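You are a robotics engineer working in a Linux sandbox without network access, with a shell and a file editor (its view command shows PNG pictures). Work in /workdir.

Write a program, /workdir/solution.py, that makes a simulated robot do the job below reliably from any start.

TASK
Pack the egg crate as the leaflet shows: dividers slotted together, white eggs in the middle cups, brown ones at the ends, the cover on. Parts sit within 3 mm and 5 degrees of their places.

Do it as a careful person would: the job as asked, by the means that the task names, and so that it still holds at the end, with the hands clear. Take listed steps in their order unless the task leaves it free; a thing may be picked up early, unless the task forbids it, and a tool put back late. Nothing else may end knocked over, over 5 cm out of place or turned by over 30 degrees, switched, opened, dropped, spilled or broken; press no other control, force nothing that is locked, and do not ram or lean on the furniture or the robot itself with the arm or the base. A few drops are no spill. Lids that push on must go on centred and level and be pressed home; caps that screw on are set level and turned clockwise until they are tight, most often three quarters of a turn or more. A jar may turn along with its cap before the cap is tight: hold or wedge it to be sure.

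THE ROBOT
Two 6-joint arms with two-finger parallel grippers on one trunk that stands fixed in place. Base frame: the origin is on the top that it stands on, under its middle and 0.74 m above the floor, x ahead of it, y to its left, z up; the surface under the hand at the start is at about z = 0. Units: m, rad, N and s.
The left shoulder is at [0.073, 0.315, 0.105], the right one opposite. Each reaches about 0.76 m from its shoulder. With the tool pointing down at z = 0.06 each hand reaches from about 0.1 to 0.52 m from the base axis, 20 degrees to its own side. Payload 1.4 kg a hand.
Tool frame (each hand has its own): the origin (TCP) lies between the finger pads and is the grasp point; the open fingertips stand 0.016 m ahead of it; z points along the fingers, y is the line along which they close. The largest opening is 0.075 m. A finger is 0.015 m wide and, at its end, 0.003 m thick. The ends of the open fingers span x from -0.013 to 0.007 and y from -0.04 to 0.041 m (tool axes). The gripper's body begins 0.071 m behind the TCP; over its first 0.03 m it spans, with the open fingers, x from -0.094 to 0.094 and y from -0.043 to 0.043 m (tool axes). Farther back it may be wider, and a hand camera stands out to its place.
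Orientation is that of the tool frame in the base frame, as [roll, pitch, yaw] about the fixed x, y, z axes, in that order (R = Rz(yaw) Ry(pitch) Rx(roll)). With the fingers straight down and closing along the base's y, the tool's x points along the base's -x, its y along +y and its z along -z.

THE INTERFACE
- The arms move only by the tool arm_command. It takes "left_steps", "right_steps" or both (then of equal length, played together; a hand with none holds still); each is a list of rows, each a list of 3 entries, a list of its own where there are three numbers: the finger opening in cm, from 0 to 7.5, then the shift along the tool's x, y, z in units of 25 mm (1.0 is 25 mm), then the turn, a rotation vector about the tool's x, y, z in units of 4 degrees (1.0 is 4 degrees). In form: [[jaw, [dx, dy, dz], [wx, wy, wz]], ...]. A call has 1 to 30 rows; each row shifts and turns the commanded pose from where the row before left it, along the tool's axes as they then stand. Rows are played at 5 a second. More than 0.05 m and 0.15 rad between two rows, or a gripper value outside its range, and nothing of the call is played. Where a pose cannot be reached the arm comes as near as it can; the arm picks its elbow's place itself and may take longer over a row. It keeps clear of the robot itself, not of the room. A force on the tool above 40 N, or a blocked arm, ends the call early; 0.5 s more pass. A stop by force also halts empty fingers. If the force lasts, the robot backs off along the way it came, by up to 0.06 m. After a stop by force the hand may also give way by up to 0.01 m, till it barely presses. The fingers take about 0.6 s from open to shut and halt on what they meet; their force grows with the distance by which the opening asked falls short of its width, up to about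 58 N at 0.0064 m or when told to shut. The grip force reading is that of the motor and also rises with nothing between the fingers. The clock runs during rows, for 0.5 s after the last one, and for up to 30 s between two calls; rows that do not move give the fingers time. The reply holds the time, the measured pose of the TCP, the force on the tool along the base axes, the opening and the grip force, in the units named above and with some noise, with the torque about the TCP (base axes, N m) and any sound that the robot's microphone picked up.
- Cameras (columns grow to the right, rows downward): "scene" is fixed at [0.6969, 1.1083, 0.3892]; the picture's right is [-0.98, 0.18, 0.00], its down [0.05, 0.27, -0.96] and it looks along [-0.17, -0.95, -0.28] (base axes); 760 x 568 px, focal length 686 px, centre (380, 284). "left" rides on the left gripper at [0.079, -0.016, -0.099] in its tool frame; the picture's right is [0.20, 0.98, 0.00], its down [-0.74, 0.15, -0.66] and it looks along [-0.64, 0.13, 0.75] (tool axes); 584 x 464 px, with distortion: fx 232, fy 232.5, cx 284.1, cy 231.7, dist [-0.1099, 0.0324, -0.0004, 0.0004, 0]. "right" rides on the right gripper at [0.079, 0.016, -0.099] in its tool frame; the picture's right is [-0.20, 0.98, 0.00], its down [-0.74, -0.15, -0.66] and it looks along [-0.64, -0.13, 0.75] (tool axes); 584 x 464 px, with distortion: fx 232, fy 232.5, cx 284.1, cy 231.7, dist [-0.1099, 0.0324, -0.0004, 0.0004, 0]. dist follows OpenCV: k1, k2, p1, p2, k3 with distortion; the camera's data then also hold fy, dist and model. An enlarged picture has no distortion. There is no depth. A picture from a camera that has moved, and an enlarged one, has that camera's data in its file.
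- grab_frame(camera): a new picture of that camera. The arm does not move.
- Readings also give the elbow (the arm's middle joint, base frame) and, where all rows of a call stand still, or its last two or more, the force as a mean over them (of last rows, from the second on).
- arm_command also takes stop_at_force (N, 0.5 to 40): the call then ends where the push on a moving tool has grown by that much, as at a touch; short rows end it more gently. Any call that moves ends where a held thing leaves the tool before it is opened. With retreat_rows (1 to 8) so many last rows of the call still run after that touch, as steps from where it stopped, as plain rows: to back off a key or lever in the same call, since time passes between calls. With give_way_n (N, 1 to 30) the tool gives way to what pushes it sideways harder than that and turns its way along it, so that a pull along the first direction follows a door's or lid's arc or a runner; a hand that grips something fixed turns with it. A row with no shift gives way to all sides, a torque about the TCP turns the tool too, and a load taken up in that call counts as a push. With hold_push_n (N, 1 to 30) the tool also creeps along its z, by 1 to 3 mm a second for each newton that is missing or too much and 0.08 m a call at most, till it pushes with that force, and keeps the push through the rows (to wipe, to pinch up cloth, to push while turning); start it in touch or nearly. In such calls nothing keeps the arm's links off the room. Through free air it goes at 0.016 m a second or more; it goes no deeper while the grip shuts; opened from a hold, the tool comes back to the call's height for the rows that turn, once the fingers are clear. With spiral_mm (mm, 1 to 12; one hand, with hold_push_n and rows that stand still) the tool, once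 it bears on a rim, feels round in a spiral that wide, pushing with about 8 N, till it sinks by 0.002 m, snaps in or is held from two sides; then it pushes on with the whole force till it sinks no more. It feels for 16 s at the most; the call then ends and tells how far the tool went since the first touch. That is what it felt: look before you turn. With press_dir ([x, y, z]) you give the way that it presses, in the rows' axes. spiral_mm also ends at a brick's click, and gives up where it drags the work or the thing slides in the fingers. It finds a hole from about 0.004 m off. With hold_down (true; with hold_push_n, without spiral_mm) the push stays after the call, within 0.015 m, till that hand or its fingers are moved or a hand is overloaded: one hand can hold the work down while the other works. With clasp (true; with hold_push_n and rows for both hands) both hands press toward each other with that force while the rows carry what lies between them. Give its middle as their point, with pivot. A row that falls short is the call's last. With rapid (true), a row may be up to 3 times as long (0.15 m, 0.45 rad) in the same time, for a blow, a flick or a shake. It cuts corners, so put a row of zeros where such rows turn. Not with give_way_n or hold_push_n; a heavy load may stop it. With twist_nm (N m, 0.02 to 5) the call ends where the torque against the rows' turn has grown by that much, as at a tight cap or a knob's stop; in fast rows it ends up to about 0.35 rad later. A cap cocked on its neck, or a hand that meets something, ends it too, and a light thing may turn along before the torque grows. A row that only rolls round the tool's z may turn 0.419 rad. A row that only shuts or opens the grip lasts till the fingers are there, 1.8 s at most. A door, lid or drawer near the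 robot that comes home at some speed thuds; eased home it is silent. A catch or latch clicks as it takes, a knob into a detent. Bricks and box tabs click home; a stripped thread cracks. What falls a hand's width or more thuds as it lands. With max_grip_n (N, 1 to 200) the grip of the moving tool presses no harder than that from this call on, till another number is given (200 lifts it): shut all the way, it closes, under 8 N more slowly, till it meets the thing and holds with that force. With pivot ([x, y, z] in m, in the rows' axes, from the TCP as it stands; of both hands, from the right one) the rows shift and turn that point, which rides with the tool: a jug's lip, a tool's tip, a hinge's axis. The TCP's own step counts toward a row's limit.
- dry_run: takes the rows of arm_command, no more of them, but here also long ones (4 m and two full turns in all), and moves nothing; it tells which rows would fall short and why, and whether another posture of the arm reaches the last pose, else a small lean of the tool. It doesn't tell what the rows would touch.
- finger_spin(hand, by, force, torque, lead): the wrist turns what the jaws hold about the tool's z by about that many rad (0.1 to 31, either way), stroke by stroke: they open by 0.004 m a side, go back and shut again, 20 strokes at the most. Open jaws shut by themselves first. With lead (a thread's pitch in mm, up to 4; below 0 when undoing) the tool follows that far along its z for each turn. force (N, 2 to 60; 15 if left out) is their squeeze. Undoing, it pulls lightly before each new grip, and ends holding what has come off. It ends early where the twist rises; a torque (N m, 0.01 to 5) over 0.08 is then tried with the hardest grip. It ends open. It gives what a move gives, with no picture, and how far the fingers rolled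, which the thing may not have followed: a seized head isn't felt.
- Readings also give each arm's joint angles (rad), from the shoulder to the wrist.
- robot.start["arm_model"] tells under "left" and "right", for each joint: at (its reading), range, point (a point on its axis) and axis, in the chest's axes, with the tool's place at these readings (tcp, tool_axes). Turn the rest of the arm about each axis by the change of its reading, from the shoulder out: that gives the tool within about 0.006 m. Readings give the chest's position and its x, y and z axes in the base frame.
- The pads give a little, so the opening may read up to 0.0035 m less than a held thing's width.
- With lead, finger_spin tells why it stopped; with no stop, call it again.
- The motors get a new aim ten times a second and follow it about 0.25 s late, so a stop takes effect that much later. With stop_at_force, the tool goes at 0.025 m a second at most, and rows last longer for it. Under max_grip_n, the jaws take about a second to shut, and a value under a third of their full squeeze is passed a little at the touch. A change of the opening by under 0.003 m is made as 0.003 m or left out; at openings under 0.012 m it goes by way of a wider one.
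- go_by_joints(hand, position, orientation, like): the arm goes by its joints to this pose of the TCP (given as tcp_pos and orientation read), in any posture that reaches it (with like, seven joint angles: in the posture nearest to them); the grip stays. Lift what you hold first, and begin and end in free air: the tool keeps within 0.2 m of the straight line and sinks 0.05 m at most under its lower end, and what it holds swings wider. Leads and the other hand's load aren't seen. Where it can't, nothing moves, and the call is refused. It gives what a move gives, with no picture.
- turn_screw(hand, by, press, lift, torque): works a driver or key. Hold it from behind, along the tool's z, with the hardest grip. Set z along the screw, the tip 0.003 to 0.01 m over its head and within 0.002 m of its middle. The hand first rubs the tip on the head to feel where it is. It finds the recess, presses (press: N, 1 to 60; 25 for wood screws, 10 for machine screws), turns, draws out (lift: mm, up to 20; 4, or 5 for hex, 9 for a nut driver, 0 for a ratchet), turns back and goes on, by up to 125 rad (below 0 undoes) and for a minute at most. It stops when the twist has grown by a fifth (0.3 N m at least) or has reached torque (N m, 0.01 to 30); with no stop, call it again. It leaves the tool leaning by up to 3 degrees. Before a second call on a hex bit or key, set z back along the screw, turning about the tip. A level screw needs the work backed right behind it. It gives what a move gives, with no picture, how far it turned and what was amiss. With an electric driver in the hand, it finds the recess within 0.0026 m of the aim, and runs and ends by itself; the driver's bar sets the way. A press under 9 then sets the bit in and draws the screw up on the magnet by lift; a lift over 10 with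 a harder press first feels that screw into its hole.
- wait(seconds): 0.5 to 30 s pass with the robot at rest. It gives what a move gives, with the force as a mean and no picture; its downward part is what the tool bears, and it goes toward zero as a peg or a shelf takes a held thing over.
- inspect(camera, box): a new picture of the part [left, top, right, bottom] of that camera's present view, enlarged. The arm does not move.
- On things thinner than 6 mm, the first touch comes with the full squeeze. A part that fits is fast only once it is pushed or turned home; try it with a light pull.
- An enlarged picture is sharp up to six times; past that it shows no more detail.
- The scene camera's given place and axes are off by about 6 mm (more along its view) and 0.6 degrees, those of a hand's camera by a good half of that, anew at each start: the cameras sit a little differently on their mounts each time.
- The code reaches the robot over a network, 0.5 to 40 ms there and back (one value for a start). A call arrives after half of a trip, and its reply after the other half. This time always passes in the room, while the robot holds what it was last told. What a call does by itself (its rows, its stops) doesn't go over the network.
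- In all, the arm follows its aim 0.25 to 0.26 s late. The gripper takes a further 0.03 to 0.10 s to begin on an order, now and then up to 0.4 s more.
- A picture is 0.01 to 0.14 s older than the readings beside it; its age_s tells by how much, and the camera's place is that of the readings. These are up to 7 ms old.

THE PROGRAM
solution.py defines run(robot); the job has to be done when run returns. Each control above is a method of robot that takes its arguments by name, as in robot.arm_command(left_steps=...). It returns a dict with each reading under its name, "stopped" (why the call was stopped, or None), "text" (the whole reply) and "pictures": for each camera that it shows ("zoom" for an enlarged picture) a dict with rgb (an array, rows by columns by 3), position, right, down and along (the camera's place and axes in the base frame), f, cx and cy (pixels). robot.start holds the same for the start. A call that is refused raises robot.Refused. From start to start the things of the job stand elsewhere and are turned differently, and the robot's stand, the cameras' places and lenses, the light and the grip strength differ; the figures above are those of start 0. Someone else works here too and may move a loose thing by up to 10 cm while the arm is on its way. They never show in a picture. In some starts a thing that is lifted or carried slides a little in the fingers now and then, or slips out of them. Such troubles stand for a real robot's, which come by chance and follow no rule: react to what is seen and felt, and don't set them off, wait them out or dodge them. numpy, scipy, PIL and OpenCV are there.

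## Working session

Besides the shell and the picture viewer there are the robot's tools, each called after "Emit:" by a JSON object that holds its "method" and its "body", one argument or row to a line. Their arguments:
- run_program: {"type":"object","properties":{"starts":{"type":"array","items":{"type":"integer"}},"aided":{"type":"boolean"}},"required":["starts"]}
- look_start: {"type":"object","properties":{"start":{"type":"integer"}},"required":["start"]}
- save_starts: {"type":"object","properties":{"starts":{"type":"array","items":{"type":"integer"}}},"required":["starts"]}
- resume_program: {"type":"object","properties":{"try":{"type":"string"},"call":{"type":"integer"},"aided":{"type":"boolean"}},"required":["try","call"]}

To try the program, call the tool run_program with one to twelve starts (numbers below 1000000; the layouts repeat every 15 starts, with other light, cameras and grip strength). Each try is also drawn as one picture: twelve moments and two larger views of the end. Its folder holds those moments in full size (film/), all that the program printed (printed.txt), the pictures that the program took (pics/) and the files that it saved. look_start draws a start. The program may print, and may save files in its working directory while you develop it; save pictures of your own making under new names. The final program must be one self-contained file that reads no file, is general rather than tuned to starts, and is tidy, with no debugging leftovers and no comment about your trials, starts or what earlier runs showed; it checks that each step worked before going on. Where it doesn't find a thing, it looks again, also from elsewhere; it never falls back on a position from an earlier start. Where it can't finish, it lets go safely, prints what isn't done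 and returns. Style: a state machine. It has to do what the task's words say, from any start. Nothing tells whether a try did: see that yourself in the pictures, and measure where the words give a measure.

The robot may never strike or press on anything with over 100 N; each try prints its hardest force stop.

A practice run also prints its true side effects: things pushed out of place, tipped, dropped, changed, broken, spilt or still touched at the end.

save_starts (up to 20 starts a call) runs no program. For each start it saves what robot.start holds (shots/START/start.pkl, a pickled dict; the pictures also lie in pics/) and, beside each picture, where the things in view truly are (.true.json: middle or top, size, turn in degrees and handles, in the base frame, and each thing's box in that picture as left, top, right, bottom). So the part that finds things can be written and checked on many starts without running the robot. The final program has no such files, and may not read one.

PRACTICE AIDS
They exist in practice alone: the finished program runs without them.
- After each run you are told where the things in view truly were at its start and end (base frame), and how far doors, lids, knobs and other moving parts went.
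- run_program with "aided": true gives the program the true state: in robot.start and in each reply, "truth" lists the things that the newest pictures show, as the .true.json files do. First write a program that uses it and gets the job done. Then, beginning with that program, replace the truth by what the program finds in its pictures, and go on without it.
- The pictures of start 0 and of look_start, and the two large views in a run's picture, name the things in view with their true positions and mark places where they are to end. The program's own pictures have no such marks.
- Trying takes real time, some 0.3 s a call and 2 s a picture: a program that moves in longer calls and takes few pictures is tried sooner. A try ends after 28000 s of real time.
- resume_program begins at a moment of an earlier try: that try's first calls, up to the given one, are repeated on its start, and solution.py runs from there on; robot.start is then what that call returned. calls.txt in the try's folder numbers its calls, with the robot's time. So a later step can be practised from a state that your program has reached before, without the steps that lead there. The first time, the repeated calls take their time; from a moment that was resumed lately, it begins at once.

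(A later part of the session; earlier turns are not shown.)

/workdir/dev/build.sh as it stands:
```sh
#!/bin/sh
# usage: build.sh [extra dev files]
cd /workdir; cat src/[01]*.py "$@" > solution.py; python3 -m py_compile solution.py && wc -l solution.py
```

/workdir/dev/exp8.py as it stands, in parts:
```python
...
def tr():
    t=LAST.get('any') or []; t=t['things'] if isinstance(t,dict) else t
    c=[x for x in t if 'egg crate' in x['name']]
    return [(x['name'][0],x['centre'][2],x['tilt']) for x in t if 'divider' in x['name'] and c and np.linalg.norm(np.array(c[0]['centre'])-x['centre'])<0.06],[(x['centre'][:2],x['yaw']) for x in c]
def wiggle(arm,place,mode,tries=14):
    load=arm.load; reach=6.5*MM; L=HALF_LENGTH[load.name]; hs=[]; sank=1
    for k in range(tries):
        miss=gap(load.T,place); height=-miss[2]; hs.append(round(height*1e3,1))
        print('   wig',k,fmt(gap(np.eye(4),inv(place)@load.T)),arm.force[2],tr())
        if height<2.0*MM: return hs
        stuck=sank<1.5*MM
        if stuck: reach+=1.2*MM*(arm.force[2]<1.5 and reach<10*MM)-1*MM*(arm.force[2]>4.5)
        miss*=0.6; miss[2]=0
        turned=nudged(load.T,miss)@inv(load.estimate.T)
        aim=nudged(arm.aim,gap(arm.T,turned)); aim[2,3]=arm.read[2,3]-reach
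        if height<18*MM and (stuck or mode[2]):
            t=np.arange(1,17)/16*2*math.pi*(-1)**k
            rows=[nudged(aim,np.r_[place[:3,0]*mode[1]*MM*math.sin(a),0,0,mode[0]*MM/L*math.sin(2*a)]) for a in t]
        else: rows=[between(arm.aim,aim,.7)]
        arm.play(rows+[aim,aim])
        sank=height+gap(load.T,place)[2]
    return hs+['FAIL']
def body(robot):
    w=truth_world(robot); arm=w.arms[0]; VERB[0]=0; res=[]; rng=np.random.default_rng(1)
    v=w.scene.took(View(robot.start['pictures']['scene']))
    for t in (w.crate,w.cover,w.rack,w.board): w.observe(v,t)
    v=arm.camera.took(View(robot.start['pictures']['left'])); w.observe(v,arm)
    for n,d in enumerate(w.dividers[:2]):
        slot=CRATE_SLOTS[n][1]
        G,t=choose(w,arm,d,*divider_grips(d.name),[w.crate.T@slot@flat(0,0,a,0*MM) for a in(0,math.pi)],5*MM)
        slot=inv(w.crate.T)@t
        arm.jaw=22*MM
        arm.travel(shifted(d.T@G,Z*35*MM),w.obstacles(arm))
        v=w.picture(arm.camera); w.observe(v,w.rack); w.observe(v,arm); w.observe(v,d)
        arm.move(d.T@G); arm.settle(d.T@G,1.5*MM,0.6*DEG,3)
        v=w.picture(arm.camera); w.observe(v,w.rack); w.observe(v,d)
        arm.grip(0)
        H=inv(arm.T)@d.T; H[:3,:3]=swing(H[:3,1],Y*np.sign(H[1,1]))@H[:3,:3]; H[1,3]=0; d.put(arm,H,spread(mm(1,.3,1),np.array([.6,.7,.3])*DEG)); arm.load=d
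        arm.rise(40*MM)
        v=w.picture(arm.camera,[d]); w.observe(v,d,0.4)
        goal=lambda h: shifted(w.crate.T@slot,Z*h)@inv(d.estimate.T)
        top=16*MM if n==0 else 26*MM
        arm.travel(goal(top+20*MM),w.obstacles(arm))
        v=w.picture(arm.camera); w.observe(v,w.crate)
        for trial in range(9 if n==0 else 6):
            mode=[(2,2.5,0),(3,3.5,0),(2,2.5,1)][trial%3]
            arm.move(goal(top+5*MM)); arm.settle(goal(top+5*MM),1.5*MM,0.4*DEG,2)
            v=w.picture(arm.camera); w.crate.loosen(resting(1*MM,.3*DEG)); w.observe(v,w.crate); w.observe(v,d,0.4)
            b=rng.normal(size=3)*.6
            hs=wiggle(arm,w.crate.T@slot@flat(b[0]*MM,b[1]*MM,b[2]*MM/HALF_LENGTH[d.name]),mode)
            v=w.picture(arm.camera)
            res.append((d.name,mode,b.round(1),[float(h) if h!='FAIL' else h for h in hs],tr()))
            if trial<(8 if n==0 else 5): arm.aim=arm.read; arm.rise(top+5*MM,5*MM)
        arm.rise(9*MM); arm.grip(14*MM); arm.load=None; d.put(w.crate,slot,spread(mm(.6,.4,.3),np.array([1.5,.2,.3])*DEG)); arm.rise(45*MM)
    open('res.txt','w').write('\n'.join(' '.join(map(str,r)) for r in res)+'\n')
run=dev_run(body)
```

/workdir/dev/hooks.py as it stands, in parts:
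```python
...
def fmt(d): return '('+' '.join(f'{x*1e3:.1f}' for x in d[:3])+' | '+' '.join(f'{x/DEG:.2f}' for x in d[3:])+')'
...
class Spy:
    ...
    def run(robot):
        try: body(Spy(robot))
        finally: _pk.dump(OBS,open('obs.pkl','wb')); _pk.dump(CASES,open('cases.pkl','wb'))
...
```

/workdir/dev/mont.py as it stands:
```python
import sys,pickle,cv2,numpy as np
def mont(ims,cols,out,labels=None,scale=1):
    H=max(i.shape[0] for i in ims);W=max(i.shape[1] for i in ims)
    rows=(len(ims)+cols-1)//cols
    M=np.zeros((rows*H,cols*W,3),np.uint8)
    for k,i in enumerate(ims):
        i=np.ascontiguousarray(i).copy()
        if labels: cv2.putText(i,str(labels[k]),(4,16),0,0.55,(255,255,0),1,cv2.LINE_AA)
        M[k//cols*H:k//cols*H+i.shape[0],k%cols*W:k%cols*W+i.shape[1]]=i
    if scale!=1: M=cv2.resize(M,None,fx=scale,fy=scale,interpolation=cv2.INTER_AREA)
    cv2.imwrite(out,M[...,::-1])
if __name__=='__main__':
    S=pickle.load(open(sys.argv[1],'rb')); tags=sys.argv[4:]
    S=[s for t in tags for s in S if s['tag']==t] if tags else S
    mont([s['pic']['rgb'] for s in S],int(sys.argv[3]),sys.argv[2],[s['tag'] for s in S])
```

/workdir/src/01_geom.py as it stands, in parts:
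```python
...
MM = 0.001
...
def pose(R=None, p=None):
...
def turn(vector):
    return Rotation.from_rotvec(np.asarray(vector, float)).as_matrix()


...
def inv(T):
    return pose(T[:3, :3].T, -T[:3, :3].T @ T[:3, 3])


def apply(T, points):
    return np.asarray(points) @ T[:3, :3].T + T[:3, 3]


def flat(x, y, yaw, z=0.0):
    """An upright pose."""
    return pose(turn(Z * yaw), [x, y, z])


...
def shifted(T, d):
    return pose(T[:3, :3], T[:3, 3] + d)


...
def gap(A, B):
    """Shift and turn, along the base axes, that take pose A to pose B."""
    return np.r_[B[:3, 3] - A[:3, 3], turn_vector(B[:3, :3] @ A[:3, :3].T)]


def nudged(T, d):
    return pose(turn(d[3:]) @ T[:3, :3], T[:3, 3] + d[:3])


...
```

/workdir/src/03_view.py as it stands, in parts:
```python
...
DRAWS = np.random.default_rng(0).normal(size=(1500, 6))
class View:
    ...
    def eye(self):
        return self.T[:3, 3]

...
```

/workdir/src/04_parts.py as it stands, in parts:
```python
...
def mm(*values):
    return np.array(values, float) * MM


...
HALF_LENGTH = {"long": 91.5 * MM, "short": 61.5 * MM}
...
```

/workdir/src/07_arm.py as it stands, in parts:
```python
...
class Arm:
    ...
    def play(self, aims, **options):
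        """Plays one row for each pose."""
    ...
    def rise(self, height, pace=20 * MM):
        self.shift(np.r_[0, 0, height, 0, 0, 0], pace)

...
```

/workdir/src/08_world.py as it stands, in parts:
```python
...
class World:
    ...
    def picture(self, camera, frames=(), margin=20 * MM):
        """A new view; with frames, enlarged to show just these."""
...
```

```bash
cd /workdir; cat runs/012_start1/res.txt; echo; cat runs/012_start2/res.txt; grep -nE "see|grip" runs/012_start1/printed.txt | sed -n '28,42p' | cut -c1-130;  grep -nE "see|grip" runs/012_start2/printed.txt | sed -n '26,50p' | cut -c1-130
```

```text
long (2, 2.5, 0) [0.2 0.5 0.2] [21.0, 16.2, 15.4, 14.7, 8.7, 1.9] ([('l', 0.026, 0)], [([0.403, 0.153], -126.0)])
long (3, 3.5, 0) [-0.8  0.5  0.3] [22.7, 17.8, 16.0, 15.8, 15.4, 15.4, 14.9, 13.1, 12.9, 12.2, 12.0, 6.1, 2.8, 2.6, 'FAIL'] ([('l', 0.026, 1)], [([0.403, 0.153], -126.0)])
long (2, 2.5, 1) [-0.3  0.3  0.2] [22.1, 17.6, 15.3, 15.1, 15.2, 15.1, 15.2, 15.0, 14.4, 13.8, 13.0, 12.5, 12.0, 11.3, 'FAIL'] ([('l', 0.036, 2)], [([0.403, 0.153], -126.0)])
long (2, 2.5, 0) [0.2 0.  0.3] [20.8, 10.1, 6.2, 6.0, 5.8, 5.9, 6.1, 6.1, 6.0, 6.1, 6.1, 6.2, 6.3, 6.2, 'FAIL'] ([('l', 0.031, 4)], [([0.402, 0.153], -126.0)])
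long (3, 3.5, 0) [-0.4 -0.1 -0.3] [21.7, 8.4, 1.9] ([('l', 0.027, 2)], [([0.402, 0.153], -126.0)])
long (2, 2.5, 1) [ 0.4  0.  -0.2] [20.7, 14.5, 14.4, 14.4, 14.5, 14.6, 14.6, 14.5, 13.3, 11.7, 10.7, 10.1, 9.4, 9.0, 'FAIL'] ([('l', 0.034, 4)], [([0.402, 0.153], -126.0)])
long (2, 2.5, 0) [-0.5 -0.2  0. ] [19.8, 8.7, 6.3, 6.2, 6.2, 6.3, 6.4, 4.1, 3.4, 1.4] ([('l', 0.027, 2)], [([0.402, 0.154], -126.0)])
long (3, 3.5, 0) [-0.2  0.8  0.6] [22.1, 10.1, 6.7, 6.5, 6.7, 6.6, 6.6, 6.1, 3.2, 2.4, -0.1] ([('l', 0.026, 1)], [([0.402, 0.154], -126.0)])
long (2, 2.5, 1) [-1.6 -1.1 -0.1] [22.8, 12.0, 6.7, 6.2, 4.0, -0.8] ([('l', 0.025, 1)], [([0.402, 0.153], -126.0)])
short (2, 2.5, 0) [-0.3  0.1  0.1] [30.6, 17.4, 2.4, -8.9] ([('l', 0.024, 0)], [([0.402, 0.154], -126.0)])
short (3, 3.5, 0) [ 1.3 -0.7 -0.2] [31.4, 20.9, 10.0, -0.0] ([('l', 0.024, 0)], [([0.402, 0.154], -126.0)])
short (2, 2.5, 1) [1.2 0.4 0.4] [31.9, 24.2, 14.4, 3.7, -5.4] ([('l', 0.024, 0)], [([0.402, 0.154], -126.0)])
short (2, 2.5, 0) [-0.3 -1.   0.1] [31.5, 26.6, 21.8, 17.0, 11.7, 6.9, 1.8] ([('l', 0.024, 0)], [([0.402, 0.154], -126.0)])
short (3, 3.5, 0) [ 0.1 -0.7 -0.4] [32.3, 27.3, 20.6, 13.5, 7.0, -0.1] ([('l', 0.024, 0)], [([0.402, 0.154], -126.0)])
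short (2, 2.5, 1) [-0.  -0.6 -0.1] [32.0, 23.4, 16.9, 7.7, -2.7] ([('l', 0.024, 0)], [([0.402, 0.154], -126.0)])

long (2, 2.5, 0) [0.2 0.5 0.2] [19.6, 16.1, 15.9, 15.0, 15.1, 14.3, 14.1, 12.8, 12.9, 12.4, 11.7, 11.3, 10.8, 10.2, 'FAIL'] ([('l', 0.034, 4)], [([0.405, 0.184], -94.0)])
long (3, 3.5, 0) [-0.8  0.5  0.3] [21.5, 16.5, 15.3, 12.2, 11.2, 8.7, 8.0, 7.3, 6.8, 6.8, 6.9, 7.0, 5.3, 5.1, 'FAIL'] ([('l', 0.028, 2)], [([0.404, 0.184], -95.0)])
long (2, 2.5, 1) [-0.3  0.3  0.2] [22.0, 15.3, 14.9, 15.0, 15.2, 15.0, 15.0, 14.7, 13.2, 12.7, 11.9, 11.5, 10.8, 10.3, 'FAIL'] ([('l', 0.035, 3)], [([0.401, 0.185], -94.0)])
long (2, 2.5, 0) [0.2 0.  0.3] [19.9, 14.7, 14.5, 14.3, 14.2, 14.2, 14.3, 14.4, 13.4, 3.9, -0.6] ([('l', 0.025, 1)], [([0.398, 0.19], -94.0)])
long (3, 3.5, 0) [-0.4 -0.1 -0.3] [22.0, 13.0, 11.5, 8.9, 8.5, 6.9, 6.7, 6.8, 6.5, 6.7, 6.7, 3.1, 1.9] ([('l', 0.027, 2)], [([0.395, 0.194], -94.0)])
long (2, 2.5, 1) [ 0.4  0.  -0.2] [18.8, 14.3, 14.0, 14.2, 14.2, 14.4, 14.3, 14.4, 14.6, 14.0, 7.8, -0.3] ([('l', 0.025, 1)], [([0.392, 0.197], -94.0)])
long (2, 2.5, 0) [-0.5 -0.2  0. ] [21.2, 14.7, 14.5, 14.6, 14.6, 14.4, 14.2, 14.5, 8.7, 4.9, 2.2, -0.4] ([('l', 0.025, 1)], [([0.39, 0.199], -94.0)])
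long (3, 3.5, 0) [-0.2  0.8  0.6] [21.8, 15.1, 14.6, 14.8, 14.7, 14.8, 8.1, 2.8, -0.2] ([('l', 0.025, 1)], [([0.388, 0.2], -94.0)])
long (2, 2.5, 1) [-1.6 -1.1 -0.1] [20.8, 14.8, 14.4, 14.5, 14.6, 14.7, 14.6, 14.8, 14.4, 14.5, 14.4, 14.6, 13.6, 13.8, 'FAIL'] ([('l', 0.038, 1)], [([0.387, 0.201], -93.0)])
short (2, 2.5, 0) [-0.3  0.1  0.1] [31.6, 21.8, 16.3, 15.8, 15.5, 15.4, 15.6, 15.2, 9.1, 6.0, 1.0] ([('l', 0.024, 0), ('s', 0.025, 1)], [([0.386, 0.201], -93.0)])
short (3, 3.5, 0) [ 1.3 -0.7 -0.2] [32.1, 24.6, 18.9, 16.2, 16.2, 14.3, 14.0, 9.2, 6.6, 4.8, 3.5, 0.1] ([('l', 0.024, 0), ('s', 0.024, 0)], [([0.385, 0.202], -93.0)])
short (2, 2.5, 1) [1.2 0.4 0.4] [32.5, 24.5, 15.3, 4.6, 0.5] ([('l', 0.024, 0), ('s', 0.025, 1)], [([0.382, 0.203], -93.0)])
short (2, 2.5, 0) [-0.3 -1.   0.1] [30.3, 18.8, 15.9, 15.7, 11.8, 11.3, 11.3, 12.1, 11.7, 11.8, 6.0, 1.0] ([('l', 0.024, 0), ('s', 0.026, 1)], [([0.379, 0.204], -92.0)])
short (3, 3.5, 0) [ 0.1 -0.7 -0.4] [32.7, 18.2, 12.0, 11.7, 11.6, 11.6, 11.5, 11.5, 6.4, 1.9] ([('l', 0.024, 0), ('s', 0.027, 2)], [([0.373, 0.206], -92.0)])
short (2, 2.5, 1) [-0.  -0.6 -0.1] [30.6, 18.6, 11.5, 11.2, 11.5, 11.4, 11.4, 11.4, 7.1, 1.6] ([('l', 0.024, 0), ('s', 0.027, 2)], [([0.365, 0.208], -92.0)])
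103:   see v14 left crate: s0.97 n504 (-0.5 -0.7 -0.4 | 0.00 0.01 -0.08)
104:   see v14 left long: s0.30 n36 (-0.2 -0.1 0.8 | 0.26 0.00 -0.05)
116:   see v15 left crate: s0.96 n498 (0.2 -0.0 -0.1 | 0.01 0.02 -0.07)
117:   see v15 left long: s0.58 n67 (-0.1 0.3 0.3 | -0.04 -0.14 -0.27)
124:grip 132 0.5250658503988659 [2.51 2.98]
125:   see v16 left rack: s0.81 n154 (-0.8 5.0 1.0 | 0.61 -0.04 0.01)
126:   see v16 left left: s0.90 n142 (-0.3 -0.5 0.3 | -0.19 0.15 0.15)
127:   see v16 left short: s0.37 n60 (0.7 0.2 -0.1 | -3.12 -2.96 0.33)
128:   see v17 left rack: s0.81 n157 (-0.4 1.2 0.2 | 0.29 0.19 0.22)
129:   see v17 left short: s0.36 n54 (0.8 0.3 0.1 | -3.25 -3.01 0.48)
130:   see v18 left short: s0.11 n6 (0.2 0.4 0.5 | -0.18 0.13 0.05)
131:   see v19 left crate: s0.96 n569 (-2.8 -1.3 -2.4 | 0.31 -0.49 0.02)
132:   see v20 left crate: s0.95 n562 (0.3 0.5 0.1 | 0.04 -0.06 0.15)
133:   see v20 left short: s0.25 n16 (0.5 -0.1 1.0 | -0.07 0.57 -0.26)
138:   see v21 left crate: s0.94 n564 (0.4 1.5 0.6 | -0.01 -0.02 0.25)
104:   see v13 left crate: s0.97 n462 (-2.8 3.1 -0.0 | -0.03 -0.05 -0.18)
105:   see v13 left long: s0.45 n53 (0.1 0.1 0.3 | 0.07 -0.04 -0.02)
118:   see v14 left crate: s0.93 n461 (-0.9 1.1 -0.4 | 0.00 0.07 0.01)
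119:   see v14 left long: s0.49 n57 (0.1 0.1 0.2 | 0.22 0.05 -0.01)
129:   see v15 left crate: s0.94 n460 (-2.6 0.8 0.2 | -0.02 0.04 0.38)
130:   see v15 left long: s0.44 n51 (0.1 -0.2 0.2 | 0.13 -0.01 -0.08)
145:grip 139 0.6123323129985824 [2.82 2.97]
146:   see v16 left rack: s0.86 n196 (-2.4 4.6 -0.1 | 2.20 1.80 0.10)
147:   see v16 left left: s0.68 n114 (-0.3 -0.6 0.5 | -0.04 -0.04 0.33)
148:   see v16 left short: s0.52 n62 (0.6 -0.3 -0.1 | 0.29 0.05 0.22)
149:   see v17 left rack: s0.80 n137 (0.7 -2.5 -1.0 | 0.51 0.35 0.02)
150:   see v17 left short: s0.59 n133 (-0.1 -0.3 -0.5 | 0.61 0.99 0.05)
151:   see v18 left short: s0.71 n36 (1.3 1.4 0.2 | 0.12 -0.09 -0.03)
152:   see v19 left crate: s0.88 n520 (-3.9 6.2 -1.5 | 0.50 0.74 0.14)
153:   see v20 left crate: s0.86 n497 (0.3 1.1 -0.8 | -0.13 0.14 0.33)
154:   see v20 left short: s0.42 n27 (-0.0 0.1 0.1 | -0.22 -0.07 0.02)
166:   see v21 left crate: s0.96 n548 (-0.9 -0.2 -0.1 | 0.05 0.03 0.05)
167:   see v21 left short: s0.47 n31 (0.1 0.0 0.0 | -0.14 -0.01 -0.03)
180:   see v22 left crate: s0.95 n536 (-3.1 1.2 -0.2 | 0.01 0.00 0.04)
181:   see v22 left short: s0.48 n32 (0.2 0.1 -0.0 | -0.14 -0.09 0.01)
187:   see v23 left crate: s0.95 n544 (-0.2 0.0 0.2 | 0.01 0.02 -0.01)
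188:   see v23 left short: s0.44 n28 (0.1 -0.0 -0.0 | -0.14 0.04 -0.08)
201:   see v24 left crate: s0.96 n532 (-9.6 2.5 -0.2 | 0.09 0.04 0.63)
202:   see v24 left short: s0.36 n23 (-0.1 -0.1 0.1 | -0.10 -0.01 0.03)
213:   see v25 left crate: s0.96 n547 (-7.5 2.4 0.1 | 0.03 -0.00 0.34)
```

```bash
cd /workdir/dev; cat > vm.py <<'E'
import sys,glob,cv2
sys.path.insert(0,'/workdir/dev')
from mont import mont
# vm.py run[_start] cols scale n n n
a=sys.argv[1].split('_'); d=sorted(glob.glob(f'/workdir/runs/{int(a[0]):03d}_start{a[1] if len(a)>1 else "*"}'))[0]; ns=[int(x) for x in sys.argv[4:]]
ims=[cv2.imread(f'{d}/v{n:03d}.jpg')[...,::-1] for n in ns]
ims=[i if i.shape[1]==584 else cv2.resize(i,(584,436),interpolation=cv2.INTER_AREA) for i in ims]
mont(ims,int(sys.argv[2]),'/workdir/v/a.png',ns,float(sys.argv[3]))
E
python3 vm.py 12_2 2 1.2 7 9 20 22
```

```text
(no output)
```

View /workdir/v/a.png

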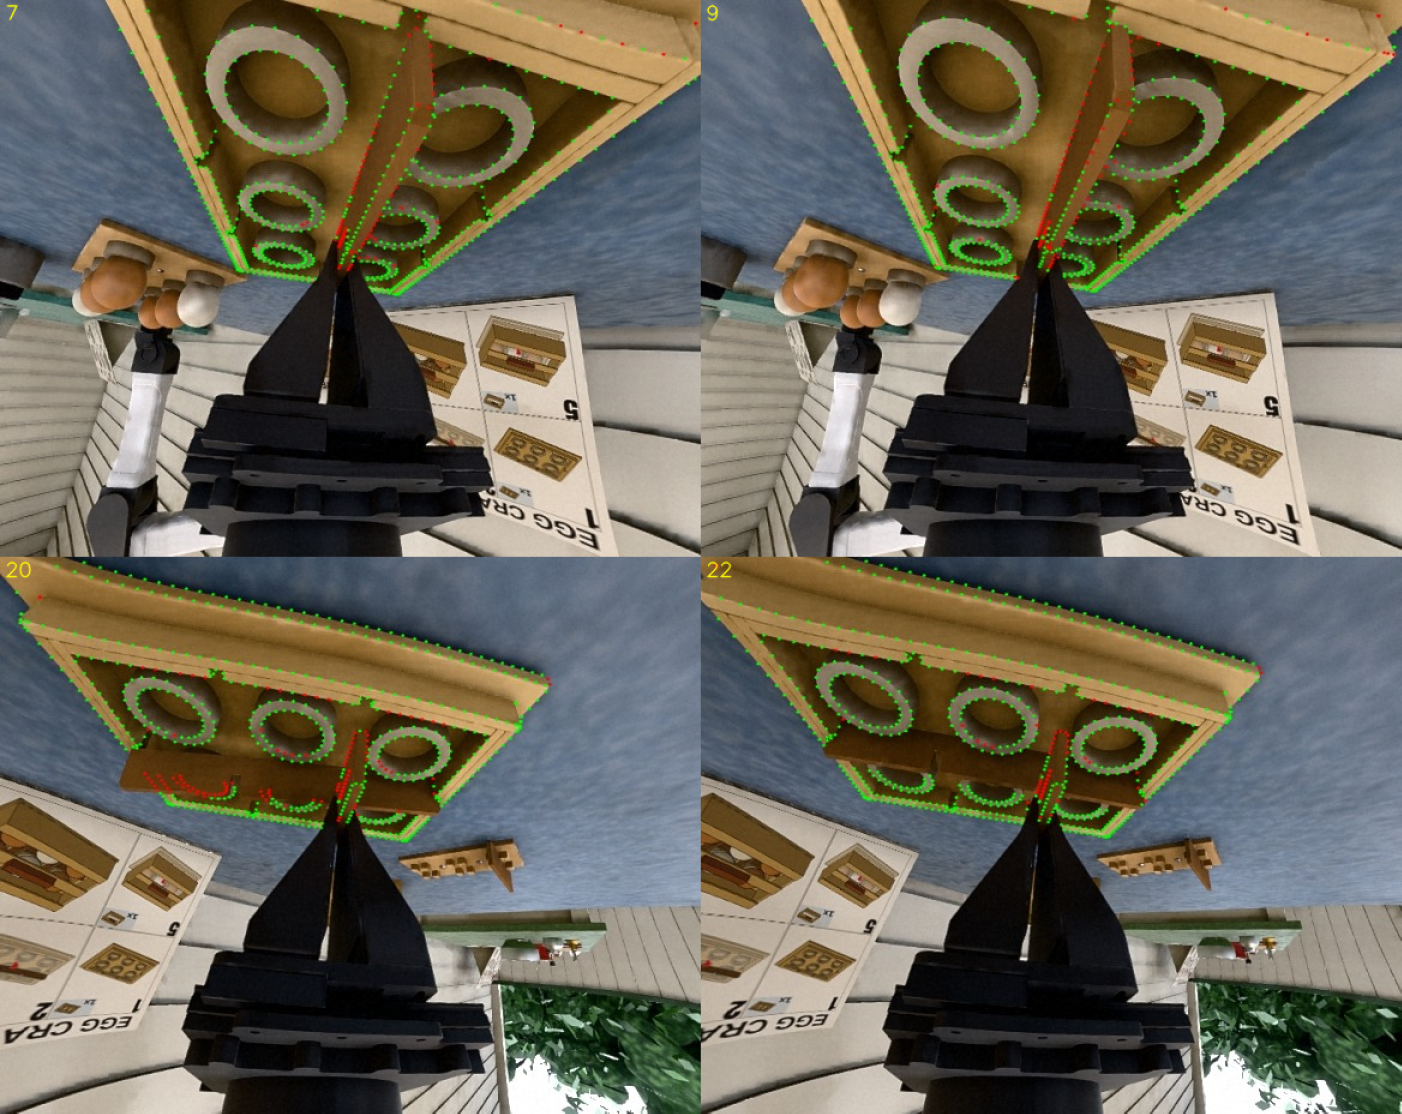

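```bash
cd /workdir; python3 - <<'E'
s=open('dev/exp8.py').read()
a=s.index('def wiggle'); b=s.index('def body')
s=s[:a]+'''def wiggle(arm,place,mode,tries=40):
    load=arm.load; reach=6.5*MM; L=HALF_LENGTH[load.name]; hs=[]; sank=1; blocked=0
    s=1 if apply(inv(load.T),arm.at)[0]>0 else -1
    target=None; hold=0.0; n1=n2=0
    for k in range(tries):
        rel=inv(place)@load.T; height=rel[2,3]; hs.append(round(height*1e3,1))
        print('   wig',k,fmt(gap(np.eye(4),rel)),arm.force[2],arm.width,tr())
        if height<2.5*MM: return hs
        stuck=sank<1.5*MM
        if stuck: reach+=1.2*MM*(arm.force[2]<1.5 and reach<10*MM)-1*MM*(arm.force[2]>4)
        if mode==0:
            blocked+=stuck
            d=DRAWS[blocked,:3]*min(blocked/6,1)*mm(.9,.6,.5)
            new=place@flat(d[0],d[1],d[2]/L)
        else:
            inside=height<17*MM
            if not inside:
                n1+=stuck; hold=apply(rel,[s*L,0,0])[1]
                y=(0,0,.8,-.8,1.5,-1.5,.4,-.4,2.2,-2.2)[n1%10]*MM; low=high=y; x=-s*.8*MM
            else:
                n2+=stuck
                low=hold; high=hold*.5+(0,0,.8,-.8,1.6,-1.6,.4,-.4,2.4,-2.4)[n2%10]*MM; x=s*min(.3+.25*n2,2.5)*MM
            pitch=s*5*MM/L*np.clip((height-(3 if stuck else 7)*MM)/(5*MM),0,1)
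            new=place@flat(x,(low+high)/2,s*(low-high)/2/L)@pose(turn(Y*pitch))
        miss=gap(load.T,new) if target is None else 0.6*gap(load.T,target)+gap(target,new)
        target=new; miss[2]=0
        turned=nudged(load.T,miss)@inv(load.estimate.T)
        aim=nudged(arm.aim,gap(arm.T,turned)); aim[2,3]=arm.read[2,3]-reach
        up=reach+7*MM+(min(max(0,15*MM-height),6*MM) if mode==0 else 0)
        arm.play([shifted(arm.aim,Z*up)]*stuck+[shifted(aim,Z*h*up) for h in((1,1,.6,.3,0,0) if stuck else(.15,0,0))])
        sank=height-(inv(place)@load.T)[2,3]
    return hs+['FAIL']
'''+s[b:]
s=s.replace("mode=[(2,2.5,0),(3,3.5,0),(2,2.5,1)][trial%3]","mode=trial%2").replace("range(9 if n==0 else 6)","range(10 if n==0 else 8)").replace("(8 if n==0 else 5)","(9 if n==0 else 7)")
s=s.replace("            v=w.picture(arm.camera)\n            res","            res").replace("top=16*MM if n==0 else 26*MM","top=21*MM if n==0 else 26*MM").replace("b=rng.normal(size=3)*.6","b=rng.normal(size=3)*.5 if trial%2==0 else b")
s=s.replace("        arm.rise(40*MM)\n","        print('width',arm.width); arm.rise(40*MM); print('width',arm.width)\n")
s=s.replace("    open('res.txt'","    print('.'*2600)\n    open('res.txt'")
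open('dev/exp8.py','w').write(s)
E
dev/build.sh dev/hooks.py dev/exp8.py
```

```text
1268 solution.py
```

Emit:
{"method": "run_program", "body": {
  "starts": [1,2,4],
  "aided": true
}}

```text
start 1: the program crashed; ended at 20 s after 16 calls; force stops 0; side effects: ec long is still touched; picture: runs/013_start1/film.png
truly, at the start (base frame, m): egg crate middle [0.403, 0.153, 0.014], turned -126.0 degrees; long divider middle [0.583, 0.435, 0.019], turned -135.0 degrees; short divider middle [0.52, 0.499, 0.019], turned -135.0 degrees; short divider middle [0.552, 0.467, 0.019], turned -135.0 degrees; brown hen egg middle [0.211, 0.015, 0.038], turned -135.0 degrees; white hen egg middle [0.267, 0.07, 0.038], turned -135.0 degrees; brown hen egg middle [0.156, -0.04, 0.038], turned -135.0 degrees; brown hen egg middle [0.211, 0.125, 0.038], turned -135.0 degrees; white hen egg middle [0.101, 0.015, 0.038], turned -135.0 degrees; brown hen egg middle [0.156, 0.07, 0.038], turned -135.0 degrees; crate cover middle [0.758, 0.305, 0.047], turned 93.0 degrees; leaflet middle [0.516, -0.074, 0.133], turned -126.0 degrees
truly, at the end (base frame, m): egg crate middle [0.403, 0.153, 0.014], turned -126.0 degrees; long divider middle [0.405, 0.15, 0.044], turned -126.0 degrees; short divider middle [0.52, 0.499, 0.019], turned -135.0 degrees; short divider middle [0.552, 0.467, 0.019], turned -135.0 degrees; brown hen egg middle [0.211, 0.015, 0.038], turned -135.0 degrees; white hen egg middle [0.267, 0.07, 0.038], turned -135.0 degrees; brown hen egg middle [0.156, -0.04, 0.038], turned -135.0 degrees; brown hen egg middle [0.211, 0.125, 0.038], turned -135.0 degrees; white hen egg middle [0.101, 0.015, 0.038], turned -135.0 degrees;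 brown hen egg middle [0.156, 0.07, 0.038], turned -135.0 degrees; crate cover middle [0.758, 0.305, 0.047], turned 93.0 degrees; leaflet middle [0.516, -0.074, 0.133], turned -126.0 degrees
   see v1 scene crate: s0.77 n641 (3.8 1.3 -7.1 | 0.11 0.01 -0.45)
   see v1 scene cover: s0.71 n480 (-1.7 8.7 5.3 | 0.21 0.07 0.09)
   see v1 scene rack: s0.87 n142 (1.0 -3.5 -0.8 | 0.02 0.06 -0.19)
   see v1 scene board: s0.73 n130 (1.9 2.9 1.7 | -0.06 0.07 0.19)
   see v2 left left: s0.99 n137 (0.9 -1.5 5.8 | 0.02 0.53 0.16)
grip 140 0.5541972701560675 [5.32 3.07]
   see v3 left rack: s0.82 n141 (2.9 -0.2 0.4 | -0.89 -1.57 2.88)
   see v3 left left: s0.96 n165 (-0.3 -0.5 0.3 | 0.01 0.04 -0.04)
   see v3 left long: s0.66 n224 (-0.6 -0.8 0.6 | -0.26 0.04 -0.12)
   see v4 left rack: s0.77 n102 (-0.3 1.9 -0.0 | 0.15 -0.11 0.23)
   see v4 left long: s0.57 n129 (0.6 1.7 -0.6 | 0.36 0.18 0.38)
width 0.0031
width 0.0031
   see v5 left long: s0.85 n90 (1.0 1.6 -1.2 | 0.33 -0.70 -0.18)
   see v6 left crate: s0.95 n469 (-1.0 -6.4 -2.5 | -0.75 -0.09 0.00)
   see v7 left crate: s0.97 n502 (-0.2 0.1 -0.0 | -0.00 0.03 0.04)
   see v7 left long: s0.59 n71 (0.0 0.1 0.1 | 0.13 -0.10 -0.10)
   wig 0 (0.4 -0.9 24.4 | -0.04 0.17 -0.11) 0.0 0.0031 ([('l', 0.049, 0)], [([0.403, 0.153], -126.0)])
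   wig 1 (-0.5 2.5 19.8 | 0.16 0.21 -0.11) -0.6 0.0031 ([('l', 0.044, 0)], [([0.403, 0.153], -126.0)])
Traceback (most recent call last):
  File "solution.py", line 1120, in run
    try: body(Spy(robot))
         ~~~~^^^^^^^^^^^^
  File "solution.py", line 1262, in body
    hs=wiggle(arm,w.crate.T@slot@flat(b[0]*MM,b[1]*MM,b[2]*MM/HALF_LENGTH[d.name]),mode)
  File "solution.py", line 1232, in wiggle
    arm.play([shifted(arm.aim,Z*up)]*stuck+[shifted(aim,Z*h*up) for h in((1,1,.6,.3,0,0) if stuck else(.15,0,0))])
             ~~~~~~~~~~~~~~~~~~~~~~~^~~~~~
TypeError: can't multiply sequence by non-int of type 'numpy.bool'

start 2: the program crashed; ended at 22 s after 16 calls; force stops 0; side effects: ec long is still touched; picture: runs/013_start2/film.png
truly, at the start (base frame, m): egg crate middle [0.405, 0.184, 0.014], turned -94.0 degrees; long divider middle [0.583, 0.364, 0.019], turned -135.0 degrees; short divider middle [0.52, 0.428, 0.019], turned -135.0 degrees; short divider middle [0.552, 0.396, 0.019], turned -135.0 degrees; brown hen egg middle [0.211, -0.056, 0.038], turned -135.0 degrees; white hen egg middle [0.267, -0.001, 0.038], turned -135.0 degrees; brown hen egg middle [0.156, -0.111, 0.038], turned -135.0 degrees; brown hen egg middle [0.211, 0.054, 0.038], turned -135.0 degrees; white hen egg middle [0.101, -0.056, 0.038], turned -135.0 degrees; brown hen egg middle [0.156, -0.001, 0.038], turned -135.0 degrees; crate cover middle [0.778, 0.288, 0.047], turned -179.0 degrees; leaflet middle [0.57, -0.136, 0.133], turned -134.0 degrees
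truly, at the end (base frame, m): egg crate middle [0.405, 0.184, 0.014], turned -94.0 degrees; long divider middle [0.406, 0.184, 0.045], turned 86.0 degrees; short divider middle [0.52, 0.428, 0.019], turned -135.0 degrees; short divider middle [0.552, 0.396, 0.019], turned -135.0 degrees; brown hen egg middle [0.211, -0.056, 0.038], turned -135.0 degrees; white hen egg middle [0.267, -0.001, 0.038], turned -135.0 degrees; brown hen egg middle [0.156, -0.111, 0.038], turned -135.0 degrees; brown hen egg middle [0.211, 0.054, 0.038], turned -135.0 degrees; white hen egg middle [0.101, -0.056, 0.038], turned -135.0 degrees; brown hen egg middle [0.156, -0.001, 0.038], turned -135.0 degrees; crate cover middle [0.778, 0.288, 0.047], turned -179.0 degrees; leaflet middle [0.57, -0.136, 0.133], turned -134.0 degrees
   see v1 scene crate: s0.87 n710 (4.5 4.6 4.4 | -0.23 -0.16 0.14)
   see v1 scene cover: s0.76 n595 (0.5 5.1 2.4 | -0.37 -0.29 0.24)
   see v1 scene rack: s0.83 n158 (-0.4 -1.1 -0.6 | -0.05 0.04 0.52)
   see v1 scene board: s0.68 n153 (1.9 1.4 1.9 | -0.05 0.09 0.03)
   see v2 left left: s0.98 n135 (-1.7 -1.1 5.3 | -0.03 0.14 -0.05)
grip 140 0.5235987755982988 [5.32 3.07]
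   see v3 left rack: s0.85 n146 (-0.7 -0.2 -2.1 | 1.72 2.68 -0.84)
   see v3 left left: s0.88 n147 (-0.0 -0.5 0.4 | 0.03 -0.22 0.52)
   see v3 left long: s0.70 n214 (0.6 0.4 -0.4 | 0.13 0.19 0.17)
   see v4 left rack: s0.74 n96 (0.1 0.3 0.6 | 0.26 0.20 0.12)
   see v4 left long: s0.59 n138 (0.0 0.8 -0.3 | 0.39 0.22 0.11)
width 0.0032
width 0.0032
   see v5 left long: s0.88 n92 (1.0 1.8 -1.6 | -0.06 -0.28 -0.10)
   see v6 left crate: s0.94 n488 (-4.3 -1.7 -1.4 | 0.73 5.18 -0.44)
   see v7 left crate: s0.95 n475 (-0.0 -0.5 0.4 | 0.14 0.25 -0.08)
   see v7 left long: s0.41 n48 (0.1 -0.2 -0.5 | -0.12 0.08 -0.08)
   wig 0 (-0.1 -1.1 25.5 | -0.27 0.09 -0.04) 0.5 0.0032 ([('l', 0.05, 0)], [([0.405, 0.184], -94.0)])
   wig 1 (-0.6 -1.0 20.3 | 0.00 0.08 -0.26) 0.2 0.0032 ([('l', 0.045, 0)], [([0.405, 0.184], -94.0)])
Traceback (most recent call last):
  File "solution.py", line 1120, in run
    try: body(Spy(robot))
         ~~~~^^^^^^^^^^^^
  File "solution.py", line 1262, in body
    hs=wiggle(arm,w.crate.T@slot@flat(b[0]*MM,b[1]*MM,b[2]*MM/HALF_LENGTH[d.name]),mode)
  File "solution.py", line 1232, in wiggle
    arm.play([shifted(arm.aim,Z*up)]*stuck+[shifted(aim,Z*h*up) for h in((1,1,.6,.3,0,0) if stuck else(.15,0,0))])
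             ~~~~~~~~~~~~~~~~~~~~~~~^~~~~~
TypeError: can't multiply sequence by non-int of type 'numpy.bool'

start 4: the program crashed; ended at 18 s after 14 calls; force stops 0; side effects: ec long is still touched; picture: runs/013_start4/film.png
truly, at the start (base frame, m): egg crate middle [0.391, 0.246, 0.014], turned -112.0 degrees; long divider middle [0.583, 0.435, 0.019], turned -135.0 degrees; short divider middle [0.52, 0.499, 0.019], turned -135.0 degrees; short divider middle [0.552, 0.467, 0.019], turned -135.0 degrees; brown hen egg middle [0.211, 0.015, 0.038], turned -135.0 degrees; white hen egg middle [0.267, 0.07, 0.038], turned -135.0 degrees; brown hen egg middle [0.156, -0.04, 0.038], turned -135.0 degrees; brown hen egg middle [0.211, 0.125, 0.038], turned -135.0 degrees; white hen egg middle [0.101, 0.015, 0.038], turned -135.0 degrees; brown hen egg middle [0.156, 0.07, 0.038], turned -135.0 degrees; crate cover middle [0.747, 0.358, 0.047], turned -147.0 degrees; leaflet middle [0.499, -0.087, 0.133], turned -138.0 degrees
truly, at the end (base frame, m): egg crate middle [0.391, 0.246, 0.014], turned -112.0 degrees; long divider middle [0.393, 0.244, 0.045], turned -112.0 degrees; short divider middle [0.52, 0.499, 0.019], turned -135.0 degrees; short divider middle [0.552, 0.467, 0.019], turned -135.0 degrees; brown hen egg middle [0.211, 0.015, 0.038], turned -135.0 degrees; white hen egg middle [0.267, 0.07, 0.038], turned -135.0 degrees; brown hen egg middle [0.156, -0.04, 0.038], turned -135.0 degrees; brown hen egg middle [0.211, 0.125, 0.038], turned -135.0 degrees; white hen egg middle [0.101, 0.015, 0.038], turned -135.0 degrees; brown hen egg middle [0.156, 0.07, 0.038], turned -135.0 degrees; crate cover middle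 [0.747, 0.358, 0.047], turned -147.0 degrees; leaflet middle [0.499, -0.087, 0.133], turned -138.0 degrees
   see v1 scene crate: s0.80 n640 (2.2 3.7 3.6 | -0.35 -0.23 0.00)
   see v1 scene cover: s0.69 n386 (-0.8 3.7 1.4 | 0.22 -0.20 0.78)
   see v1 scene rack: s0.76 n139 (0.4 0.6 0.5 | -0.00 0.08 0.32)
   see v1 scene board: s0.74 n156 (2.1 1.6 1.7 | -0.34 -0.13 0.92)
   see v2 left left: s0.99 n132 (-6.8 -3.2 6.5 | 0.26 0.28 0.05)
grip 140 0.5235987755982988 [5.32 3.07]
   see v3 left rack: s0.83 n141 (6.6 1.4 5.6 | 0.72 -2.89 0.70)
   see v3 left left: s0.89 n167 (-0.4 -1.1 0.8 | 0.03 -0.03 0.25)
   see v3 left long: s0.61 n196 (-0.5 -0.5 0.2 | -0.09 0.47 -0.12)
   see v4 left rack: s0.73 n99 (-0.1 0.2 0.2 | 0.19 -0.19 -0.05)
   see v4 left long: s0.50 n124 (-0.2 0.6 -0.6 | -0.08 0.67 0.34)
width 0.0032
width 0.0032
   see v5 left long: s0.68 n80 (1.1 1.7 -0.8 | 0.92 -0.40 0.19)
   see v6 left crate: s0.91 n419 (0.1 -9.9 -5.2 | -2.33 -1.21 0.10)
   see v7 left crate: s0.94 n456 (-0.1 -0.2 -0.3 | -0.15 -0.02 -0.02)
   see v7 left long: s0.33 n42 (-0.1 0.4 -0.2 | 0.13 -0.10 0.06)
   wig 0 (0.2 1.0 25.6 | 0.21 0.13 -0.14) -0.3 0.0032 ([('l', 0.05, 1)], [([0.391, 0.246], -112.0)])
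   wig 1 (-1.1 1.2 21.3 | 0.66 0.16 0.03) 0.2 0.0032 ([('l', 0.045, 1)], [([0.391, 0.246], -112.0)])
Traceback (most recent call last):
  File "solution.py", line 1120, in run
    try: body(Spy(robot))
         ~~~~^^^^^^^^^^^^
  File "solution.py", line 1262, in body
    hs=wiggle(arm,w.crate.T@slot@flat(b[0]*MM,b[1]*MM,b[2]*MM/HALF_LENGTH[d.name]),mode)
  File "solution.py", line 1232, in wiggle
    arm.play([shifted(arm.aim,Z*up)]*stuck+[shifted(aim,Z*h*up) for h in((1,1,.6,.3,0,0) if stuck else(.15,0,0))])
             ~~~~~~~~~~~~~~~~~~~~~~~^~~~~~
TypeError: can't multiply sequence by non-int of type 'numpy.bool'
```

```bash
cd /workdir; for s in 1 2 4; do cat runs/013_start$s/res.txt | tr -d ',' | sed 's/\.[0-9] / /g'; echo; grep width runs/013_start$s/printed.txt | tr '\n' ' '; done
```

```text
width 0.0031 width 0.0031 
width 0.0032 width 0.0032 
width 0.0032 width 0.0032 cat: runs/013_start1/res.txt: No such file or directory
cat: runs/013_start2/res.txt: No such file or directory
cat: runs/013_start4/res.txt: No such file or directory
```

```bash
cd /workdir; sed -i 's/stuck=sank<1.5\*MM/stuck=bool(sank<1.5*MM)/; /print(.\..\*2600)/d' dev/exp8.py
python3 - <<'E'
s=open('dev/hooks.py').read()
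s=s.replace("_N=[0];","import builtins as _bi\n_LOG=open('log.txt','w')\ndef print(*a,**k): _bi.print(*a,**k,file=_LOG,flush=True)\n_N=[0];")
open('dev/hooks.py','w').write(s)
E
dev/build.sh dev/hooks.py dev/exp8.py
```

```text
1270 solution.py
```

Emit:
{"method": "run_program", "body": {
  "starts": [1,2,4],
  "aided": true
}}

```text
start 1: the program crashed; ended at 477 s after 298 calls; force stops 0; side effects: ec short1 is still touched; picture: runs/014_start1/film.png
truly, at the start (base frame, m): egg crate middle [0.403, 0.153, 0.014], turned -126.0 degrees; long divider middle [0.583, 0.435, 0.019], turned -135.0 degrees; short divider middle [0.52, 0.499, 0.019], turned -135.0 degrees; short divider middle [0.552, 0.467, 0.019], turned -135.0 degrees; brown hen egg middle [0.211, 0.015, 0.038], turned -135.0 degrees; white hen egg middle [0.267, 0.07, 0.038], turned -135.0 degrees; brown hen egg middle [0.156, -0.04, 0.038], turned -135.0 degrees; brown hen egg middle [0.211, 0.125, 0.038], turned -135.0 degrees; white hen egg middle [0.101, 0.015, 0.038], turned -135.0 degrees; brown hen egg middle [0.156, 0.07, 0.038], turned -135.0 degrees; crate cover middle [0.758, 0.305, 0.047], turned 93.0 degrees; leaflet middle [0.516, -0.074, 0.133], turned -126.0 degrees
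truly, at the end (base frame, m): egg crate middle [0.399, 0.157, 0.014], turned -126.0 degrees; long divider middle [0.399, 0.156, 0.024], turned -126.0 degrees; short divider middle [0.52, 0.499, 0.019], turned -135.0 degrees; short divider middle [0.416, 0.181, 0.032], turned 144.0 degrees; brown hen egg middle [0.211, 0.015, 0.038], turned -135.0 degrees; white hen egg middle [0.267, 0.07, 0.038], turned -135.0 degrees; brown hen egg middle [0.156, -0.04, 0.038], turned -135.0 degrees; brown hen egg middle [0.211, 0.125, 0.038], turned -135.0 degrees; white hen egg middle [0.101, 0.015, 0.038], turned -135.0 degrees; brown hen egg middle [0.156, 0.07, 0.038], turned -135.0 degrees; crate cover middle [0.758, 0.305, 0.047], turned 93.0 degrees; leaflet middle [0.516, -0.074, 0.133], turned -126.0 degrees
Traceback (most recent call last):
  File "solution.py", line 1123, in run
    try: body(Spy(robot))
         ~~~~^^^^^^^^^^^^
  File "solution.py", line 1265, in body
    hs=wiggle(arm,w.crate.T@slot@flat(b[0]*MM,b[1]*MM,b[2]*MM/HALF_LENGTH[d.name]),mode)
  File "solution.py", line 1235, in wiggle
    arm.play([shifted(arm.aim,Z*up)]*stuck+[shifted(aim,Z*h*up) for h in((1,1,.6,.3,0,0) if stuck else(.15,0,0))])
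    ~~~~~~~~^^^^^^^^^^^^^^^^^^^^^^^^^^^^^^^^^^^^^^^^^^^^^^^^^^^^^^^^^^^^^^^^^^^^^^^^^^^^^^^^^^^^^^^^^^^^^^^^^^^^^^
  File "solution.py", line 1151, in _play2
    try: _play(self,aims,**o)
         ~~~~~^^^^^^^^^^^^^^^
  File "solution.py", line 922, in play
    raise Setback(f"the {self.name} arm stopped: {reply['stopped'] or 'it fell short'}")
<run_path>.Setback: the left arm stopped: it fell short

start 2: the program ran to its end; ended at 1180 s after 682 calls; force stops 0; side effects: none; picture: runs/014_start2/film.png
truly, at the start (base frame, m): egg crate middle [0.405, 0.184, 0.014], turned -94.0 degrees; long divider middle [0.583, 0.364, 0.019], turned -135.0 degrees; short divider middle [0.52, 0.428, 0.019], turned -135.0 degrees; short divider middle [0.552, 0.396, 0.019], turned -135.0 degrees; brown hen egg middle [0.211, -0.056, 0.038], turned -135.0 degrees; white hen egg middle [0.267, -0.001, 0.038], turned -135.0 degrees; brown hen egg middle [0.156, -0.111, 0.038], turned -135.0 degrees; brown hen egg middle [0.211, 0.054, 0.038], turned -135.0 degrees; white hen egg middle [0.101, -0.056, 0.038], turned -135.0 degrees; brown hen egg middle [0.156, -0.001, 0.038], turned -135.0 degrees; crate cover middle [0.778, 0.288, 0.047], turned -179.0 degrees; leaflet middle [0.57, -0.136, 0.133], turned -134.0 degrees
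truly, at the end (base frame, m): egg crate middle [0.381, 0.188, 0.014], turned -91.0 degrees; long divider middle [0.478, 0.178, 0.017], turned 70.0 degrees; short divider middle [0.52, 0.428, 0.019], turned -135.0 degrees; short divider middle [0.385, 0.219, 0.032], turned 179.0 degrees; brown hen egg middle [0.156, -0.111, 0.038], turned -135.0 degrees; brown hen egg middle [0.211, 0.054, 0.038], turned -135.0 degrees; white hen egg middle [0.101, -0.056, 0.038], turned -135.0 degrees; brown hen egg middle [0.156, -0.001, 0.038], turned -135.0 degrees; crate cover middle [0.778, 0.288, 0.047], turned -179.0 degrees; leaflet middle [0.57, -0.136, 0.133], turned -134.0 degrees

start 4: the program ran to its end; ended at 875 s after 525 calls; force stops 0; side effects: none; picture: runs/014_start4/film.png
truly, at the start (base frame, m): egg crate middle [0.391, 0.246, 0.014], turned -112.0 degrees; long divider middle [0.583, 0.435, 0.019], turned -135.0 degrees; short divider middle [0.52, 0.499, 0.019], turned -135.0 degrees; short divider middle [0.552, 0.467, 0.019], turned -135.0 degrees; brown hen egg middle [0.211, 0.015, 0.038], turned -135.0 degrees; white hen egg middle [0.267, 0.07, 0.038], turned -135.0 degrees; brown hen egg middle [0.156, -0.04, 0.038], turned -135.0 degrees; brown hen egg middle [0.211, 0.125, 0.038], turned -135.0 degrees; white hen egg middle [0.101, 0.015, 0.038], turned -135.0 degrees; brown hen egg middle [0.156, 0.07, 0.038], turned -135.0 degrees; crate cover middle [0.747, 0.358, 0.047], turned -147.0 degrees; leaflet middle [0.499, -0.087, 0.133], turned -138.0 degrees
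truly, at the end (base frame, m): egg crate middle [0.388, 0.244, 0.014], turned -113.0 degrees; long divider middle [0.388, 0.244, 0.024], turned -112.0 degrees; short divider middle [0.52, 0.499, 0.019], turned -135.0 degrees; short divider middle [0.399, 0.272, 0.024], turned 157.0 degrees; brown hen egg middle [0.156, -0.04, 0.038], turned -135.0 degrees; brown hen egg middle [0.211, 0.125, 0.038], turned -135.0 degrees; white hen egg middle [0.101, 0.015, 0.038], turned -135.0 degrees; brown hen egg middle [0.156, 0.07, 0.038], turned -135.0 degrees; crate cover middle [0.747, 0.358, 0.047], turned -147.0 degrees; leaflet middle [0.499, -0.087, 0.133], turned -138.0 degrees
```

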